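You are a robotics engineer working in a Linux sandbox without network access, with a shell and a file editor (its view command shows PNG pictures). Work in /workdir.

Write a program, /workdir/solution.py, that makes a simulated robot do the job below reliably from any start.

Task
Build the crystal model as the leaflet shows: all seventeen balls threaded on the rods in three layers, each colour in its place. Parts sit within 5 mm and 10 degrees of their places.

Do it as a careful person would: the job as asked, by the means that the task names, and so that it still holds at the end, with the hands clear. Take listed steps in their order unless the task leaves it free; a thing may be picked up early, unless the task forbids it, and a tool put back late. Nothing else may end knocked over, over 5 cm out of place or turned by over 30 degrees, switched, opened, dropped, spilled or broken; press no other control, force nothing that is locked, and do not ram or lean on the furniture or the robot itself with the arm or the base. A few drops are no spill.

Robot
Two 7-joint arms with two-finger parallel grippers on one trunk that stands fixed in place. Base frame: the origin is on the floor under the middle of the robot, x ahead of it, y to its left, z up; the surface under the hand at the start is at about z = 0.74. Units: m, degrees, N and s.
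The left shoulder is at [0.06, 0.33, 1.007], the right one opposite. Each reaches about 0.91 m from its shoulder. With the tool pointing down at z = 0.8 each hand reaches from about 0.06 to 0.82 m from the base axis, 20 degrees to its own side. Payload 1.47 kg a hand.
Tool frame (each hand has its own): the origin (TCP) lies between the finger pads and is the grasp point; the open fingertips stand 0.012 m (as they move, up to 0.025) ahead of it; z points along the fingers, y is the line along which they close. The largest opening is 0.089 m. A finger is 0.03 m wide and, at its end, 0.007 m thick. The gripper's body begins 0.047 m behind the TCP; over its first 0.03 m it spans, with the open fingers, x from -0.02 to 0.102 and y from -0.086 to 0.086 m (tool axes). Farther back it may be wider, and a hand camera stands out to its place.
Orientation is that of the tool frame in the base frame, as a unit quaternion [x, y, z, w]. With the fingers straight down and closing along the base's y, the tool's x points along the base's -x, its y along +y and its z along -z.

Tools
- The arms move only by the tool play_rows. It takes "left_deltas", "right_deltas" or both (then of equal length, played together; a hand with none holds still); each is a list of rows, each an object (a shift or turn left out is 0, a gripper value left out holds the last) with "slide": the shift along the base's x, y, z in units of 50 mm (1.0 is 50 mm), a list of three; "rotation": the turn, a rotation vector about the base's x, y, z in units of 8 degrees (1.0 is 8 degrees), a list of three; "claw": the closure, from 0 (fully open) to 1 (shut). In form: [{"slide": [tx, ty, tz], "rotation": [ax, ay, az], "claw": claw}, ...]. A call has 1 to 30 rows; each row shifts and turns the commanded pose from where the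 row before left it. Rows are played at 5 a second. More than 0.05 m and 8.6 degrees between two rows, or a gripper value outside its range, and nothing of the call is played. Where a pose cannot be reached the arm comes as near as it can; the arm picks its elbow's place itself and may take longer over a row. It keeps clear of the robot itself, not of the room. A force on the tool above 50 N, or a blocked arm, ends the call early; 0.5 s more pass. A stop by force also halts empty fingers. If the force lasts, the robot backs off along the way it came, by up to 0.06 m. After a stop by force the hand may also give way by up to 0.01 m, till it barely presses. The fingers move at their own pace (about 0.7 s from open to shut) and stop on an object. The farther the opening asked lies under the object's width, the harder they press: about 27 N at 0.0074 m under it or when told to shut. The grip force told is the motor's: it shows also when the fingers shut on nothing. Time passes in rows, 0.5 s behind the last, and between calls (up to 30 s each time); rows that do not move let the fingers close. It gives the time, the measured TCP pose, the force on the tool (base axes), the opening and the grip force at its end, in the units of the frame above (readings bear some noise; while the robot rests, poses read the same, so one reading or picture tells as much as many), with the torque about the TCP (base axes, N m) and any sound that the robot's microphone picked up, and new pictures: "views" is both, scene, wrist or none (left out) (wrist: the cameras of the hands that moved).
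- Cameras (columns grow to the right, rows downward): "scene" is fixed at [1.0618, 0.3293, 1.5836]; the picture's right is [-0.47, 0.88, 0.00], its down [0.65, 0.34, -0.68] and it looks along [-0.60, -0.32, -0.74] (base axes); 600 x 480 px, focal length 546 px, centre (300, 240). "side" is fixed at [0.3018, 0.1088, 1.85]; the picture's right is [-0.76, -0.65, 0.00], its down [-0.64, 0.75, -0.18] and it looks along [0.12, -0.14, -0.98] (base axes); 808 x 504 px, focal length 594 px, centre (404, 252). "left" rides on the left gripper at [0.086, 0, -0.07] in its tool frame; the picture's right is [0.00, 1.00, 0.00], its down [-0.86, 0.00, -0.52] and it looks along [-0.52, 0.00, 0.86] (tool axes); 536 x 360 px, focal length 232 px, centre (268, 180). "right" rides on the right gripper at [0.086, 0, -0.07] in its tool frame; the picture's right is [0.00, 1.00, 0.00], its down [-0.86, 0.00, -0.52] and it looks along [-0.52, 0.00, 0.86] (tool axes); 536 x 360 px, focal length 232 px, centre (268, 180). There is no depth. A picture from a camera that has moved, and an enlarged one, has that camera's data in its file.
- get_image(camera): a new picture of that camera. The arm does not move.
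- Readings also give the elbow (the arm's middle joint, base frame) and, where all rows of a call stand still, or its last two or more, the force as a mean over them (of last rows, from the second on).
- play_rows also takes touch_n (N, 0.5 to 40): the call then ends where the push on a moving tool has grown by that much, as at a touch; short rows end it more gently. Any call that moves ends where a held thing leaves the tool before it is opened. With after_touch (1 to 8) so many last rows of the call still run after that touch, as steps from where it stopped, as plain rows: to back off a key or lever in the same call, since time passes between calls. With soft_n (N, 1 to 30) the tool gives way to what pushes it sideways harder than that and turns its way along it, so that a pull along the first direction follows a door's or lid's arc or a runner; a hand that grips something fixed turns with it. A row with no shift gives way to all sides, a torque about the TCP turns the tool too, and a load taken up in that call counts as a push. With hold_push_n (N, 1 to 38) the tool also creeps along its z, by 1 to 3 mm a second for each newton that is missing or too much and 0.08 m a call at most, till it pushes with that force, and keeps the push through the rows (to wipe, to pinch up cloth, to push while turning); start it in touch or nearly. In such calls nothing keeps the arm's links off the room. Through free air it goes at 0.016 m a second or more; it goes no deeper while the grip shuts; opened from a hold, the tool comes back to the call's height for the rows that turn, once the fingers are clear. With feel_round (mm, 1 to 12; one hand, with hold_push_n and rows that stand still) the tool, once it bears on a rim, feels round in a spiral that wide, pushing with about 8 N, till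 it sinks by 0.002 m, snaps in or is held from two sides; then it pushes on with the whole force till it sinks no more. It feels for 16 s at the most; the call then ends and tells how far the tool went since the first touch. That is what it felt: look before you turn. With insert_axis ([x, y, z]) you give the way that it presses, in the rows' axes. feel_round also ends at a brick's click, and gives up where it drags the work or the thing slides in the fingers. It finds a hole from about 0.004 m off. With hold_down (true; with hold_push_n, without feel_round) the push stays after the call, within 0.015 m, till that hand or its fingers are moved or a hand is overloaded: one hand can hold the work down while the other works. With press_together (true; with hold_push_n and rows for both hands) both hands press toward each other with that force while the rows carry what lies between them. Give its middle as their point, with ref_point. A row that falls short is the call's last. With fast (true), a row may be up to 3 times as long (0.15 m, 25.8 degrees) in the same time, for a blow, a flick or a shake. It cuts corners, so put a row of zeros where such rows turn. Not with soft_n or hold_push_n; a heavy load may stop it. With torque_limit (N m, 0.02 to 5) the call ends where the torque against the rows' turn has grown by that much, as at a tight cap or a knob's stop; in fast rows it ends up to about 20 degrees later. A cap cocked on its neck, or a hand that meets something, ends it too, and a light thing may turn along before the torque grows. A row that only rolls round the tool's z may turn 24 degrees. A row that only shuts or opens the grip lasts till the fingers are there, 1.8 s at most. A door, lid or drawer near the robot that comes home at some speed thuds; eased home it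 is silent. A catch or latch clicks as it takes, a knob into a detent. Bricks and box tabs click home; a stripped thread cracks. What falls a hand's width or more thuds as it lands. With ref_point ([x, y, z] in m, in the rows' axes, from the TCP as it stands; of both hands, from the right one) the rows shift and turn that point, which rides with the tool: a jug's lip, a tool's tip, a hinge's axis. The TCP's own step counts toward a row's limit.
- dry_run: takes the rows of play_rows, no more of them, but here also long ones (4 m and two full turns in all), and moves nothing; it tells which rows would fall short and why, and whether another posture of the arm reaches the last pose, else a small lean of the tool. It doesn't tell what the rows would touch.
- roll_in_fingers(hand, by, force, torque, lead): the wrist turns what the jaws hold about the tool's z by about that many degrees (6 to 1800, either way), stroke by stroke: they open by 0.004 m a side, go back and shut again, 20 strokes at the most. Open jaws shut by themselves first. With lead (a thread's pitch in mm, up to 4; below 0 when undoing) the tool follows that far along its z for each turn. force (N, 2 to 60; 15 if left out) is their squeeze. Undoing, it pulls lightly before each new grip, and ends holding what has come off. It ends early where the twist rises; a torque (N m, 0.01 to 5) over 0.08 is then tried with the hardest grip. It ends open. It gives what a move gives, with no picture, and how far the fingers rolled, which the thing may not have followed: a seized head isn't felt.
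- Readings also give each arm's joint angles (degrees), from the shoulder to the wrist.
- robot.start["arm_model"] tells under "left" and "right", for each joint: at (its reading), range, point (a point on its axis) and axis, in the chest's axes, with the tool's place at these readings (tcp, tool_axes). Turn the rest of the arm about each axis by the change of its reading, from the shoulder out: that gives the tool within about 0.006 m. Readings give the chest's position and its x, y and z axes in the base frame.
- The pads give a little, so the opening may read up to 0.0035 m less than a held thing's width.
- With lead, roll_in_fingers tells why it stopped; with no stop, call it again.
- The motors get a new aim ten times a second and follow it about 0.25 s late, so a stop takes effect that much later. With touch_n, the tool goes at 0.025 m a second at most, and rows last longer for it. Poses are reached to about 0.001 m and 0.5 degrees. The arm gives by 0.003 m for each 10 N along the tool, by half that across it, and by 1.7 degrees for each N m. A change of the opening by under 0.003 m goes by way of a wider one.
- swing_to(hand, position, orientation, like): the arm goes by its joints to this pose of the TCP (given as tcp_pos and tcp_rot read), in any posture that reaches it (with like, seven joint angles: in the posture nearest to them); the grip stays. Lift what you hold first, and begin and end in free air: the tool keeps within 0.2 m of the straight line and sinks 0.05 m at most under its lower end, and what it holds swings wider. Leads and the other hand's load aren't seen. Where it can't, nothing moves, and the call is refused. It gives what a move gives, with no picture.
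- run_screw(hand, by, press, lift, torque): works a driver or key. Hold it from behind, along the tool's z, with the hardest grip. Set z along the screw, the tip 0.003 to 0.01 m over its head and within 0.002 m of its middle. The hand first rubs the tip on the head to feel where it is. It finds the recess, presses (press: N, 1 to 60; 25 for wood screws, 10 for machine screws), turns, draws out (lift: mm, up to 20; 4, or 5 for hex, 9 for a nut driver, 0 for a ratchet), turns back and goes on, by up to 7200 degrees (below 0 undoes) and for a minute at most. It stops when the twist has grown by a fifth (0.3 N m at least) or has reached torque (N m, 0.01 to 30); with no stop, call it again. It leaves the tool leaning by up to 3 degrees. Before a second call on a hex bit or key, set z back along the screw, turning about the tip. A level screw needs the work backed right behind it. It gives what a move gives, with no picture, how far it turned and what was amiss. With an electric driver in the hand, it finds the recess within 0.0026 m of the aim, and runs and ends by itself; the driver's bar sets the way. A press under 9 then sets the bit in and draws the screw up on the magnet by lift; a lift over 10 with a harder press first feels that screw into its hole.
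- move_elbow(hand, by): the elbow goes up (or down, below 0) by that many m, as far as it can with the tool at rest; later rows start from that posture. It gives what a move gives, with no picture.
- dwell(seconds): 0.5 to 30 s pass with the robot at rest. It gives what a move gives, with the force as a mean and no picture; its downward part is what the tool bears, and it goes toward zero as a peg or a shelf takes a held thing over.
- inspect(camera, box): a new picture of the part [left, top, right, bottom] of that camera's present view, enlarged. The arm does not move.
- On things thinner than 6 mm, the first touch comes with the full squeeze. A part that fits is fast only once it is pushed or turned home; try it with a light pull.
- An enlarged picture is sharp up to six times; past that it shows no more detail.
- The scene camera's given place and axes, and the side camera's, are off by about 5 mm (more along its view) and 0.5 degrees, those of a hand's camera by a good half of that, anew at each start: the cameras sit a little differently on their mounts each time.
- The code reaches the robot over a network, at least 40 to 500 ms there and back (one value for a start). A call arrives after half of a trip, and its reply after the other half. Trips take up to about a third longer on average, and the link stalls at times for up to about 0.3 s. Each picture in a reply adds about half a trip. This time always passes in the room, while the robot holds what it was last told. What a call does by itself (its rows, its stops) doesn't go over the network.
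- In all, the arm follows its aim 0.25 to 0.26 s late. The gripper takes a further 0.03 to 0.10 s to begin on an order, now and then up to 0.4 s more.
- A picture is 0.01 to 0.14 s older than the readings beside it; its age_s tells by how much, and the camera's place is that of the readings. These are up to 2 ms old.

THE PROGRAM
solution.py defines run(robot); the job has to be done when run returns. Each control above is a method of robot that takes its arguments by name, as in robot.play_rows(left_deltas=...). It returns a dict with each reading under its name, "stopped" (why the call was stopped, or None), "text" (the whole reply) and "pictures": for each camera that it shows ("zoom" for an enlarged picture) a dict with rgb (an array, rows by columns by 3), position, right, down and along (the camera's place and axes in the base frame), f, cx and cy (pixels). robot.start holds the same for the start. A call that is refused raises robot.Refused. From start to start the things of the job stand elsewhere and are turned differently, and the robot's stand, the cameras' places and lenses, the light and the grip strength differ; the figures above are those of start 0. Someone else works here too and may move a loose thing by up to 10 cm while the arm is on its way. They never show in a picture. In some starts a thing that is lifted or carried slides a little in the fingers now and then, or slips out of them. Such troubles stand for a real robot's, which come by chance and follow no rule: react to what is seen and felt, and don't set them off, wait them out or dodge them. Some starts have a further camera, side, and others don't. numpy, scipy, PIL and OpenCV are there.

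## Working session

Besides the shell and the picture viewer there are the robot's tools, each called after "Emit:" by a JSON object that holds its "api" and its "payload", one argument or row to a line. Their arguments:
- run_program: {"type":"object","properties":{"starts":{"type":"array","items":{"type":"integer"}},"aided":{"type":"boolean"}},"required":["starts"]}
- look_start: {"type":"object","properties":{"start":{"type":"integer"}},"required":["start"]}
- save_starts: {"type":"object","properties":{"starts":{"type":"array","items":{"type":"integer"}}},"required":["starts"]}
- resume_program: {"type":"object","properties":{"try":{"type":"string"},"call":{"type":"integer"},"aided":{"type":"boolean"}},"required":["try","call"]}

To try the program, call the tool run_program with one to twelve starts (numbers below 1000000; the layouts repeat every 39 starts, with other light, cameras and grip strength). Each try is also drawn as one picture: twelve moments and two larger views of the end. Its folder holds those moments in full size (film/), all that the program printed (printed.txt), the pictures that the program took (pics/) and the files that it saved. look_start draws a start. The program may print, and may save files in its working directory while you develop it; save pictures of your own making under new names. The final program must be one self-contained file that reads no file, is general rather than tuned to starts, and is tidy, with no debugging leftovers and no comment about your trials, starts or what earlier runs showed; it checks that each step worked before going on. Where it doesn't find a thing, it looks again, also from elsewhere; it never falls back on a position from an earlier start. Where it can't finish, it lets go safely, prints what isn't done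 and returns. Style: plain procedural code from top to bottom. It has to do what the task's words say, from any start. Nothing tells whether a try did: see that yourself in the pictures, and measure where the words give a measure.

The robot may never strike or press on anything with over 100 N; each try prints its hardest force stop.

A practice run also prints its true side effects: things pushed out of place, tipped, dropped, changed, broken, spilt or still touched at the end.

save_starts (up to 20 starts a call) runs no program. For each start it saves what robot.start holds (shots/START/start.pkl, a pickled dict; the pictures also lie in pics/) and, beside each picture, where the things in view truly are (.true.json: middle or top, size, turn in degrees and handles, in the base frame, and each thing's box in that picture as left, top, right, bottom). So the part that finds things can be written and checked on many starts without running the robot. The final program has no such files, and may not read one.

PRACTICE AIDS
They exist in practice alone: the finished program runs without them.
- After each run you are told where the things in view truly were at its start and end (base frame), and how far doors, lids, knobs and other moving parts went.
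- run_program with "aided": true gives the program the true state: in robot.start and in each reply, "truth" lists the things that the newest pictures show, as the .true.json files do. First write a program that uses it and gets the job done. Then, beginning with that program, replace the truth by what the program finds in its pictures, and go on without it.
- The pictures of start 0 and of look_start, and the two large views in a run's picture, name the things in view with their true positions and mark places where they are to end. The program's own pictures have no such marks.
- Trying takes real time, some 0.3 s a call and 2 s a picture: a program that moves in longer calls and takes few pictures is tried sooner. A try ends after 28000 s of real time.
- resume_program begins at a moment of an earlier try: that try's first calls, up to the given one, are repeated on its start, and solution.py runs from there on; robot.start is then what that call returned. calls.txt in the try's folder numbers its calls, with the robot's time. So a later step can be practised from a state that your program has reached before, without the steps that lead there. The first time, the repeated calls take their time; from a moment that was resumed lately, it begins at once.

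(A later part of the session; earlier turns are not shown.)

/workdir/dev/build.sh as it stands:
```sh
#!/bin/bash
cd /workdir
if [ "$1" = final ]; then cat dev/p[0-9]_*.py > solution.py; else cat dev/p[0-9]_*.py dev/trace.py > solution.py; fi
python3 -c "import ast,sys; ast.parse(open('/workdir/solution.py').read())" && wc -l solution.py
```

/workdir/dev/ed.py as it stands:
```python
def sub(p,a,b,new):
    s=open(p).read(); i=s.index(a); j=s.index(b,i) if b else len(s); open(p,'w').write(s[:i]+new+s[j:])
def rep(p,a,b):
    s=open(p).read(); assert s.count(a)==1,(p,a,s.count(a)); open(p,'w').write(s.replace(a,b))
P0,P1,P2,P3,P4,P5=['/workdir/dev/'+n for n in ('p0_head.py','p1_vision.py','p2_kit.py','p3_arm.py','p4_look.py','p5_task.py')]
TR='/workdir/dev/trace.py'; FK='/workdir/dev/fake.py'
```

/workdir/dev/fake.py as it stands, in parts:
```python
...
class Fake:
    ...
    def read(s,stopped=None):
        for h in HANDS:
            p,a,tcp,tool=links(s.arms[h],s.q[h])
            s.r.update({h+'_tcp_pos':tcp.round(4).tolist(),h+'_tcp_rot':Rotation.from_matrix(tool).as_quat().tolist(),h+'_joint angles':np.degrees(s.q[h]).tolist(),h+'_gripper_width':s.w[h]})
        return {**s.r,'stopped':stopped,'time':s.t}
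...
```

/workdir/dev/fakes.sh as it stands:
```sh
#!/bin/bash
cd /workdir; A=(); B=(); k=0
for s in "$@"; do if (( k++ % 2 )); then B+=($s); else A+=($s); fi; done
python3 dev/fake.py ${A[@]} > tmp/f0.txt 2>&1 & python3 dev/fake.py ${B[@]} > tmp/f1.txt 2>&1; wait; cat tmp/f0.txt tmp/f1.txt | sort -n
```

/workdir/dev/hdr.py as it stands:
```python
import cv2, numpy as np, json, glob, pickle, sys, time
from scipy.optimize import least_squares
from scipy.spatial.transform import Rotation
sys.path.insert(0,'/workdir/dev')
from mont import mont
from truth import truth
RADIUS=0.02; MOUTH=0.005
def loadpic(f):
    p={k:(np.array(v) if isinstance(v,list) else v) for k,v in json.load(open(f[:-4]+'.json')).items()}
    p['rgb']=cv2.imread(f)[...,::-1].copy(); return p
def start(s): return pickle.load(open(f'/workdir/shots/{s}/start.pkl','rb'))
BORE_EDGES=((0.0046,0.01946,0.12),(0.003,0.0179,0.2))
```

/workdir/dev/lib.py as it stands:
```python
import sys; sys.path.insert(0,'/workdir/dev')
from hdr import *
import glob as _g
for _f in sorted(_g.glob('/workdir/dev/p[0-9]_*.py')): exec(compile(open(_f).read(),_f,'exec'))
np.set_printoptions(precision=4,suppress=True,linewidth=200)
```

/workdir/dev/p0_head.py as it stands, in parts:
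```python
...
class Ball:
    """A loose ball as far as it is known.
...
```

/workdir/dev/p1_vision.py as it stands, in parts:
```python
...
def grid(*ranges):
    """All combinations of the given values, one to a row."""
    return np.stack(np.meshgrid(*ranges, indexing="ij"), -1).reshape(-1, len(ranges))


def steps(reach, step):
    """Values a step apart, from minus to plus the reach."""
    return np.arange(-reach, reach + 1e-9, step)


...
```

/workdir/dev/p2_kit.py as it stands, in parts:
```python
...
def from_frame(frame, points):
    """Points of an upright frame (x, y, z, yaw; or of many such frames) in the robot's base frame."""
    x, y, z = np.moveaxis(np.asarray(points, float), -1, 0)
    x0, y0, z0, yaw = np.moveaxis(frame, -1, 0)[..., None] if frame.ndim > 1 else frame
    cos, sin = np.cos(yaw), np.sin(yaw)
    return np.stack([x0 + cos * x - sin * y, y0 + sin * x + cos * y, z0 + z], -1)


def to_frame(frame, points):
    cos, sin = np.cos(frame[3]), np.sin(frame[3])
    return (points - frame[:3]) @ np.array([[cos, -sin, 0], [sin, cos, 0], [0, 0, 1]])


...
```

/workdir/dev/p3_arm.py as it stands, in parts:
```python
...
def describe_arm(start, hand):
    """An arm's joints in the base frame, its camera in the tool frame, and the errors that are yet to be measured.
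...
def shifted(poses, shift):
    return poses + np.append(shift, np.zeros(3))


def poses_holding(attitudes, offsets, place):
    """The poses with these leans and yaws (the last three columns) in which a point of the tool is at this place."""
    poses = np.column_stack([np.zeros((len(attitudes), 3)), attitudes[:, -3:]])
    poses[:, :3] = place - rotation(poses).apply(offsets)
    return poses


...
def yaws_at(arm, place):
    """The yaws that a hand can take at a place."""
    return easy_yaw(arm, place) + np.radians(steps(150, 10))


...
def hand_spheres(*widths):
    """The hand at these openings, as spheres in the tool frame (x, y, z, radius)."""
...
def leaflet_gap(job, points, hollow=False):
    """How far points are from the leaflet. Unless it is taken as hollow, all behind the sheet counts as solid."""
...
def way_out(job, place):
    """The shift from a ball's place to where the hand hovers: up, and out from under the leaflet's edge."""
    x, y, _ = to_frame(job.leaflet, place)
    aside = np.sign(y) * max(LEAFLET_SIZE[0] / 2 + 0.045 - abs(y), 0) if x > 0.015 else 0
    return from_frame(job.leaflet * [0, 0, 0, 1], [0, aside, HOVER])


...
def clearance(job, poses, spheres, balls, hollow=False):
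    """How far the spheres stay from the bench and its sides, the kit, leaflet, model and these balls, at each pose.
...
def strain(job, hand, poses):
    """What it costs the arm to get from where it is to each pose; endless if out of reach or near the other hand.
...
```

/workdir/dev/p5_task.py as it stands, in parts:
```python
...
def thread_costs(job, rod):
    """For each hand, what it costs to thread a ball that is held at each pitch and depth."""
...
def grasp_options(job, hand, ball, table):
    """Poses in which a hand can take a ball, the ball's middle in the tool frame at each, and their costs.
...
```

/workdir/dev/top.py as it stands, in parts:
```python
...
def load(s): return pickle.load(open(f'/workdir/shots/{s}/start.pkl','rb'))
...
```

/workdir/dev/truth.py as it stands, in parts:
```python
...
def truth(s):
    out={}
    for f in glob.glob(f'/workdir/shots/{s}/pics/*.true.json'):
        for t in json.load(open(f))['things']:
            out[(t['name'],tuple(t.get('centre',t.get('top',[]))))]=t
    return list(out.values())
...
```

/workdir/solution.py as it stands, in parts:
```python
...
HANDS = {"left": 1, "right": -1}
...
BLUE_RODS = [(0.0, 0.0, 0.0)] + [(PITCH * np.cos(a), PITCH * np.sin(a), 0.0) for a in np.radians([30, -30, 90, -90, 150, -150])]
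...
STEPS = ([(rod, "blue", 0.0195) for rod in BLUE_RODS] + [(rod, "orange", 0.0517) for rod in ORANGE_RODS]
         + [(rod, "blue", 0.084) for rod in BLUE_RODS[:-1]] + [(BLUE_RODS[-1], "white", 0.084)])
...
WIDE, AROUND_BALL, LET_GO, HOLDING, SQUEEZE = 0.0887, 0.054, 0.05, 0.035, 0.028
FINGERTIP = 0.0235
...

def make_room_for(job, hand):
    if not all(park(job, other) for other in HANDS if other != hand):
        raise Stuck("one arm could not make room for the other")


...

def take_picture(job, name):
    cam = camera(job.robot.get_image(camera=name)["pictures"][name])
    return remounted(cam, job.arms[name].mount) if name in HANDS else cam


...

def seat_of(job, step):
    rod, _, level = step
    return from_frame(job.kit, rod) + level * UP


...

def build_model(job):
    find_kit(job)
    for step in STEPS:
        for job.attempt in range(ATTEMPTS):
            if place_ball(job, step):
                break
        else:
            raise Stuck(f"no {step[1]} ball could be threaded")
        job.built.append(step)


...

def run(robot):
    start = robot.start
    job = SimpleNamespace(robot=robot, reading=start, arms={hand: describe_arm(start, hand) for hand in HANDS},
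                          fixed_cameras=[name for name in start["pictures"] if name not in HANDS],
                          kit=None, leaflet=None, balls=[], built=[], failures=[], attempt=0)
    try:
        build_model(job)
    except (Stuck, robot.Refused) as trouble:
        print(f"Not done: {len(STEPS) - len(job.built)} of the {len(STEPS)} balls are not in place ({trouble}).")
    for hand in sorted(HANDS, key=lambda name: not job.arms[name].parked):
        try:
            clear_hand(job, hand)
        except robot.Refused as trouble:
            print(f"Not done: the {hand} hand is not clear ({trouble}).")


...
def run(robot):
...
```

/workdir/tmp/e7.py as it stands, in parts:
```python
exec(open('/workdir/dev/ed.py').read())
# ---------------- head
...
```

```bash
cd /workdir && cat > tmp/t6.py <<'E'
exec(open('/workdir/dev/stress.py').read().split("if __name__=='__main__':\n    if sys.argv[1]")[0])
r=Fake(8); st=r.start
job=SimpleNamespace(robot=r,reading=st,arms={h:describe_arm(st,h) for h in HANDS},kit=np.array([0.58,0.07,0.7634,0]),leaflet=np.array([0.755,0.11,0.74,-0.05]),balls=[],built=[],failures=[],attempt=0)
T=thread_costs(job,BLUE_RODS[0])
for side in (1,-1):
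  print('side',side)
  for x in np.arange(0.12,-0.041,-0.01):
    row=''
    for y in np.arange(0.17,0.29,0.008):
        p=from_frame(job.leaflet,[x,side*y,0.0195])
        if leaflet_gap(job,p,True)<0.0195: row+=' # '; continue
        b=Ball(p,'blue',sure=1)
        c=min(grasp_options(job,h,b,T[h])[2].min() for h in HANDS)
        if np.isfinite(c): row+='%2d '%min(c,99); continue
        ok=False
        for h in HANDS:
            A=grid(steps(1.0,0.2),steps(1.0,0.2),yaws_at(job.arms[h],p)); A=A[np.linalg.norm(A[:,:2],axis=1)<1.1]
            P=poses_holding(A,np.array([0,0,FINGERTIP-0.008]),p); s=np.isfinite(strain(job,h,shifted(P,way_out(job,p))))
            if s.any() and clearance(job,P[s],hand_spheres(AROUND_BALL),[],True).max()>-0.002: ok=True
        row+=' r ' if ok else ' . '
    print('%5.2f'%x,row)
E
python3 tmp/t6.py; python3 - <<'E'
exec(open('/workdir/dev/lib.py').read())
W=np.load('/workdir/tmp/world.npy')
for i,w in enumerate(W):
    for t in truth(i):
        l=to_frame(w[4:8],np.array(t['centre']))
        if l[0]>-0.012 and abs(l[1])<0.29: print(i,l[:2].round(3),t['centre'])
E
```

```text
side 1
 0.12  .  .  .  .  .  .  .  .  . 20 15  7  4  4  4 
 0.11  .  .  .  .  .  .  .  . 21  7  6  6  4  4  1 
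 0.10  .  .  .  .  .  .  .  r 10  7  4  4  4  4  1 
 0.09  .  .  .  .  .  .  . 22  8  6  4  4  2  1  1 
 0.08  .  .  .  .  .  .  .  r 19  6  4  3  1  1  1 
 0.07  .  .  .  .  .  . 24  7  6  4  3  3  1  1  1 
 0.06  .  .  .  .  .  .  . 19  5  3  3  3  1  1  1 
 0.05  .  .  .  .  .  .  .  . 20  4  3  1  1  1  1 
 0.04 24 21 21 23 23 23 24 24 21  9  3  1  1  1  1 
 0.03  #  #  #  #  #  #  #  #  5  5  1  1  1  1  1 
 0.02  #  #  #  #  #  #  #  #  1  1  1  1  1  1  1 
 0.01  #  #  #  #  #  #  #  #  1  1  1  1  1  1  1 
 0.00  #  #  #  #  #  #  #  #  1  1  1  1  1  1  1 
-0.01  #  #  #  #  #  #  #  0  0  0  1  1  1  1  1 
-0.02  1  1  1  1  1  1  0  0  0  0  0  0  0  1  1 
-0.03  1  1  1  1  1  1  1  0  0  0  0  0  0  0  0 
-0.04  1  1  1  1  1  1  1  1  1  0  0  0  0  0  0 
side -1
 0.12  .  .  .  .  .  .  r  8  4  4  4  4  1  1  1 
 0.11  .  .  .  . 22  7  7  6  6  4  4  4  1  1  1 
 0.10  .  .  .  . 24  7  7  7  6  4  2  4  1  1  1 
 0.09  .  .  .  . 24  8  7  5  4  4  4  4  1  1  1 
 0.08  .  .  .  .  .  r  7  6  4  4  3  3  1  1  1 
 0.07  .  .  .  . 20  7  7  6  4  4  3  3  1  1  1 
 0.06  .  .  .  .  r 23 19  6  4  3  3  3  1  1  1 
 0.05  .  .  .  .  .  .  r 20 15  4  3  1  1  1  1 
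 0.04 24 23 20 20 18 18 18  8  4  1  1  1  1  1  1 
 0.03  #  #  #  #  #  #  #  #  1  1  1  1  1  1  1 
 0.02  #  #  #  #  #  #  #  #  1  1  1  1  1  1  1 
 0.01  #  #  #  #  #  #  #  #  1  1  1  1  1  1  1 
 0.00  #  #  #  #  #  #  #  #  1  1  1  0  0  0  0 
-0.01  #  #  #  #  #  #  #  1  1  1  1  1  1  1  1 
-0.02  1  1  1  1  1  1  1  1  1  1  1  1  1  1  1 
-0.03  1  1  1  1  1  1  1  1  1  1  1  1  1  1  1 
-0.04  1  1  1  1  1  1  1  1  1  1  1  1  1  1  1 
2 [0.038 0.286] [0.793, 0.272, 0.759]
4 [-0.011  0.227] [0.81, 0.219, 0.76]
6 [-0.011 -0.205] [0.755, -0.279, 0.76]
8 [0.073 0.219] [0.831, 0.273, 0.76]
9 [-0.005  0.242] [0.812, 0.196, 0.76]
17 [0.033 0.259] [0.837, 0.229, 0.759]
20 [0.112 0.282] [0.902, 0.261, 0.759]
24 [-0.011  0.035] [0.793, 0.142, 0.759]
26 [-0.002  0.281] [0.76, 0.303, 0.759]
27 [-0.006  0.265] [0.763, 0.297, 0.759]
28 [0.016 0.258] [0.805, 0.313, 0.759]
31 [0.024 0.283] [0.784, 0.45, 0.759]
33 [0.031 0.272] [0.768, 0.376, 0.759]
34 [-0.011 -0.005] [0.75, 0.039, 0.76]
37 [0.012 0.265] [0.751, 0.234, 0.759]
```

```bash
cd /workdir && dev/build.sh final && sed -n 1,95p solution.py && python3 -m pyflakes solution.py; python3 - <<'E'
import ast,re
s=open('/workdir/solution.py').read(); t=ast.parse(s)
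names=[n.name for n in t.body if isinstance(n,(ast.FunctionDef,ast.ClassDef))]
for n in t.body:
    if isinstance(n,ast.Assign):
        names+=[x.id for tg in n.targets for x in ast.walk(tg) if isinstance(x,ast.Name)]
print('used once:',[n for n in names if len(re.findall(r'\b'+n+r'\b',s))<2])
print('no doc:',[n.name for n in t.body if isinstance(n,ast.FunctionDef) and not ast.get_docstring(n)])
print('long:',[(n.name,n.end_lineno-n.lineno) for n in t.body if isinstance(n,ast.FunctionDef) and n.end_lineno-n.lineno>28])
print(max(map(len,s.splitlines())), re.findall(r'(?i)open\(|trial|debug|practice|truth',s))
E
```

```text
1353 solution.py
"""Builds the crystal model: threads seventeen balls on the ten rods, layer by layer, as the leaflet shows.

The hands' cameras first find the rods and the leaflet. Then, for each step, a hand looks at a ball closely, takes
it, measures how its bore lies in the fingers, feels it onto the rod, lets it slide down and checks that it sits.

Lengths are in m and angles in radians. A hand's pose is six numbers: the place of its TCP, how far it leans
about the base's x and y, and its yaw, which is not wrapped, so that the wrist never turns through its stop.
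"""
from dataclasses import dataclass
from types import SimpleNamespace

import cv2
import numpy as np
from scipy.ndimage import median_filter
from scipy.optimize import least_squares
from scipy.spatial.transform import Rotation

HANDS = {"left": 1, "right": -1}
UP = np.array([0.0, 0.0, 1.0])
DOWN = Rotation.from_quat([0, 1, 0, 0])

# A ball: its radius, that of its faceted outline, half its length along the bore, and the bore's rims (radius, level).
RADIUS = 0.02
OUTLINE = 0.01983
HALF_BORE = 0.0195
OUTER_RIM, INNER_RIM = (0.0046, 0.01946), (0.003, 0.0179)

# The kit, measured from the foot of its middle rod; x points away from the label.
PITCH = 0.041
BLUE_RODS = [(0.0, 0.0, 0.0)] + [(PITCH * np.cos(a), PITCH * np.sin(a), 0.0)
                                 for a in np.radians([30, -30, 90, -90, 150, -150])]
ORANGE_RODS = [(PITCH * np.cos(a) / 3 ** 0.5, PITCH * np.sin(a) / 3 ** 0.5, 0.0) for a in np.radians([60, -60, 180])]
ROD_LENGTH = 0.1083
ROD_RADIUS = 0.0025
DOT_RADIUS = 0.007
LABEL = [(-0.075, y, 0.0) for y in (-0.04, -0.02, 0.0, 0.02, 0.04)]
PEGS = [(x, side * y, -0.004) for x in (-0.075, 0.0, 0.075) for y in (0.136, 0.205, 0.2745) for side in (1, -1)]
TABLE_LEVEL, TRAY_LEVEL = -0.0234, -0.0154
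TRAY_HALF = np.array([0.119, 0.329])
BASE_HALF = np.array([0.086, 0.08])
# Its tray, base and handles as blocks: x and y of the middle, half length, half width, level of the top.
BLOCKS = np.array([[0, 0, *TRAY_HALF, TRAY_LEVEL], [0, 0, *BASE_HALF, 0],
                   [0, 0.325, 0.051, 0.007, 0.001], [0, -0.325, 0.051, 0.007, 0.001]])
# The bench around it.
BENCH_SIDE = 0.59
BENCH = ((-0.46, 0.35), (-BENCH_SIDE, BENCH_SIDE))
TABLE_HEIGHT = 0.74

# The leaflet's steps: the rod, the colour, and how high the ball's middle comes to rest.
STEPS = ([(rod, "blue", 0.0195) for rod in BLUE_RODS] + [(rod, "orange", 0.0517) for rod in ORANGE_RODS]
         + [(rod, "blue", 0.084) for rod in BLUE_RODS[:-1]] + [(BLUE_RODS[-1], "white", 0.084)])
# The leaflet itself: how far it leans back, its size, and its blue patches (along its foot, up the sheet, radius).
LEAFLET_LEAN = np.radians(28)
LEAFLET_SIZE = (0.425, 0.31)
LEAFLET_PATCHES = np.array([(-0.137, 0.072, 0.036), (-0.001, 0.09, 0.038), (-0.001, 0.219, 0.017),
                            (0.13, 0.089, 0.013), (0.08, 0.125, 0.012), (-0.052, 0.263, 0.012)])

# The hand: its openings, where its fingertips end, and how far past a ball's middle they may reach.
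WIDE, AROUND_BALL, LET_GO, HOLDING, SQUEEZE = 0.0887, 0.054, 0.05, 0.035, 0.028
FINGERTIP = 0.0235
GRIP_DEPTHS = (0.014, 0.011, 0.008)
GRIP_PITCHES = np.radians([-36, -24, -12, 0, 12, 24, 33, 45, 53, 61])

# The arm: its links, and the room that its elbow needs.
UPPER_ARM, FOREARM, FOREARM_KINK = 0.298, 0.351, np.radians(12.7)
WRIST_BEHIND, WRIST_ASIDE = 0.247, 0.076
ELBOW_ROOM = 0.14

# How often a step is tried, and how often its ball may miss the seat.
ATTEMPTS, MISSES = 16, 3

# The motions: heights over a ball and over a rod's tip, how far a rod is to be in the bore, and speeds.
HOVER, OVER_ROD = 0.05, 0.012
LEAST_INSERTION, FULL_INSERTION = 0.0055, 0.012
FREE_SPEED, CARRY_SPEED, TURN_SPEED = 0.22, 0.13, np.radians(38)
ROW_TIME = 0.2


@dataclass(eq=False)
class Ball:
    """A loose ball as far as it is known.

    Doubt is how far off its middle may be, sure how plainly it showed. Its bore is taken as upright till it has been
    looked at closely, and is None if no mouth showed then; blind holds the directions from which none did.
    """
    middle: np.ndarray
    colour: str
    doubt: float = np.inf
    sure: float = 0.0
    bore: tuple = (0, 0, 1)
    blind: tuple = ()


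class Stuck(Exception):
    """The job can't be carried on; the message says why."""
used once: []
no doc: ['unit', 'circle', 'project', 'in_picture', 'to_frame', 'shifted', 'joints_of', 'opening', 'set_fingers', 'rise', 'make_room_for', 'take_picture', 'seat_of', 'run']
long: [('fit_ring', 31), ('grasp_options', 29), ('pick_up', 35), ('put_down', 31), ('thread', 35)]
120 []
python3.13: No module named pyflakes
```

```bash
cd /workdir && python3 - <<'E'
exec(open('/workdir/dev/ed.py').read())
rep(P5,'''def run(robot):
    start = robot.start
''','''def run(robot):
    """Builds the model and takes the hands aside; tells what is left undone, if anything."""
    start = robot.start
''')
rep(P5,'''        build_model(job)
    except''','''        build_model(job)
        print(f"All {len(STEPS)} balls were seen in their places.")
    except''')
rep(P3,'''def make_room_for(job, hand):
''','''def make_room_for(job, hand):
    """Parks the other hand."""
''')
rep(P4,'''def take_picture(job, name):
''','''def take_picture(job, name):
    """A new picture; a hand's camera is corrected for its mount."""
''')
rep(P4,'''def seat_of(job, step):
''','''def seat_of(job, step):
    """Where the middle of a step's ball is to end."""
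''')
print([n%39 for n in (40011, 51234, 60607, 72350, 81999, 90417, 104729, 215443, 330001, 457013, 608888, 777777)])
E
dev/build.sh final && dev/fakes.sh 5 20 && sed -n '/^def next_ball/,$p' solution.py && md5sum solution.py
```

```text
[36, 27, 1, 5, 21, 15, 14, 7, 22, 11, 20, 0]
1358 solution.py
All 17 balls were seen in their places.
All 17 balls were seen in their places.
5 built 17 t 616 cpu 16 grips 20 looks 21 sw 11 d8 6 gap -0.0016 wall 0.107 apart 0.28 [66. 67.] short 0
20 built 17 t 614 cpu 16 grips 19 looks 20 sw 17 d8 3 gap -0.0002 wall 0.054 apart 0.31 [66. 60.] short 0
def next_ball(job, colour, tables):
    """The ball of this colour to go for, or one that is in its way, and the hand for it; None if none can be had."""
    wanted = [ball for ball in job.balls if ball.colour == colour]
    choice = choose_ball(job, wanted, tables)
    if choice[2] > 8:
        in_the_way = [other for other in job.balls if other.colour != colour
                      and any(np.linalg.norm(other.middle - ball.middle) < 0.065 for ball in wanted)]
        choice = min(choice, choose_ball(job, in_the_way, tables), key=lambda option: option[2])
    return choice[:2]


def place_ball(job, step):
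    """One attempt at a step: fetches a ball of its colour and threads it, or gets it ready. True if it sits."""
    rod, colour, _ = step
    if not any(ball.colour == colour for ball in job.balls):
        search(job, colour)
    tables = thread_costs(job, rod)
    ball, hand = next_ball(job, colour, tables)
    if ball is None:
        job.failures += [(None, other.middle) for other in job.balls if other.colour == colour]
        job.balls = [other for other in job.balls if other.colour != colour]
        return False
    held = pick_up(job, hand, ball, tables[hand])
    fit = held is not None and held.colour == colour and held.bore is not None
    if held is None:
        job.failures.append((hand, ball.middle))
    elif fit and thread(job, hand, rod, held):
        if is_seated(job, hand, step):
            return True
        job.misses += 1
        look_for_dropped(job, hand)
        return False
    elif opening(job, hand) > HOLDING:
        put_down(job, hand, held)
    if opening(job, hand) < HOLDING:
        look_for_dropped(job, hand)
        return fit and is_seated(job, hand, step)
    return False


# ---------------------------------------------------------------- the job

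def find_kit(job):
    """Finds the rods and the leaflet, first roughly and then exactly, and notes the balls that show meanwhile."""
    cams = [camera(picture) for picture in job.robot.start["pictures"].values()]
    for spread in (1, 0.8, 0.6):
        job.kit = np.append(spot_base(cams), 0)
        # Till it is known exactly, the leaflet is given a wide berth.
        job.leaflet = match_leaflet(cams, job.kit)[0] - [0.03, 0, 0, 0]
        if survey_kit(job, spread) and survey_leaflet(job):
            for name in job.fixed_cameras:
                note_balls(job, take_picture(job, name))
            return
        cams = []
        for hand, side in HANDS.items():
            job.arms[hand].mount = np.zeros(6)
            ahead = np.array([0.55, 0.1 * side, TABLE_HEIGHT])
            if go_to_view(job, [hand], ahead, 0.45):
                cams.append(take_picture(job, hand))
        cams += [take_picture(job, name) for name in job.fixed_cameras]
    raise Stuck("the rods and the leaflet were not found")


def build_model(job):
    """Takes the leaflet's steps in their order; a step counts once its ball has been seen in its seat."""
    find_kit(job)
    for step in STEPS:
        job.attempt = job.misses = 0
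        while not place_ball(job, step):
            job.attempt += 1
            if job.attempt == ATTEMPTS or job.misses == MISSES:
                raise Stuck(f"the next {step[1]} ball could not be threaded")
        job.built.append(step)


def clear_hand(job, hand):
    """Takes a hand aside. A ball that it still holds is lowered till it rests, and let go."""
    if not park(job, hand):
        rise(job, hand, HOVER)
    if HOLDING < opening(job, hand) < 2 * RADIUS + 0.003:
        rise(job, hand, TABLE_HEIGHT - pose_of(job, hand)[2], speed=0.02, touch_n=4)
        set_fingers(job, hand, LET_GO)
        rise(job, hand, HOVER)


def run(robot):
    """Builds the model and takes the hands aside; tells what is left undone, if anything."""
    start = robot.start
    job = SimpleNamespace(robot=robot, reading=start, arms={hand: describe_arm(start, hand) for hand in HANDS},
                          fixed_cameras=[name for name in start["pictures"] if name not in HANDS],
                          kit=None, leaflet=None, balls=[], built=[], failures=[], attempt=0, misses=0)
    try:
        build_model(job)
        print(f"All {len(STEPS)} balls were seen in their places.")
    except (Stuck, robot.Refused) as trouble:
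        print(f"Not done: {len(STEPS) - len(job.built)} of the {len(STEPS)} balls are not in place ({trouble}).")
    for hand in sorted(HANDS, key=lambda name: not job.arms[name].parked):
        try:
            clear_hand(job, hand)
        except robot.Refused as trouble:
            print(f"Not done: the {hand} hand is not clear ({trouble}).")
0636f70b584522c11380b0e07e7b1305  solution.py
```

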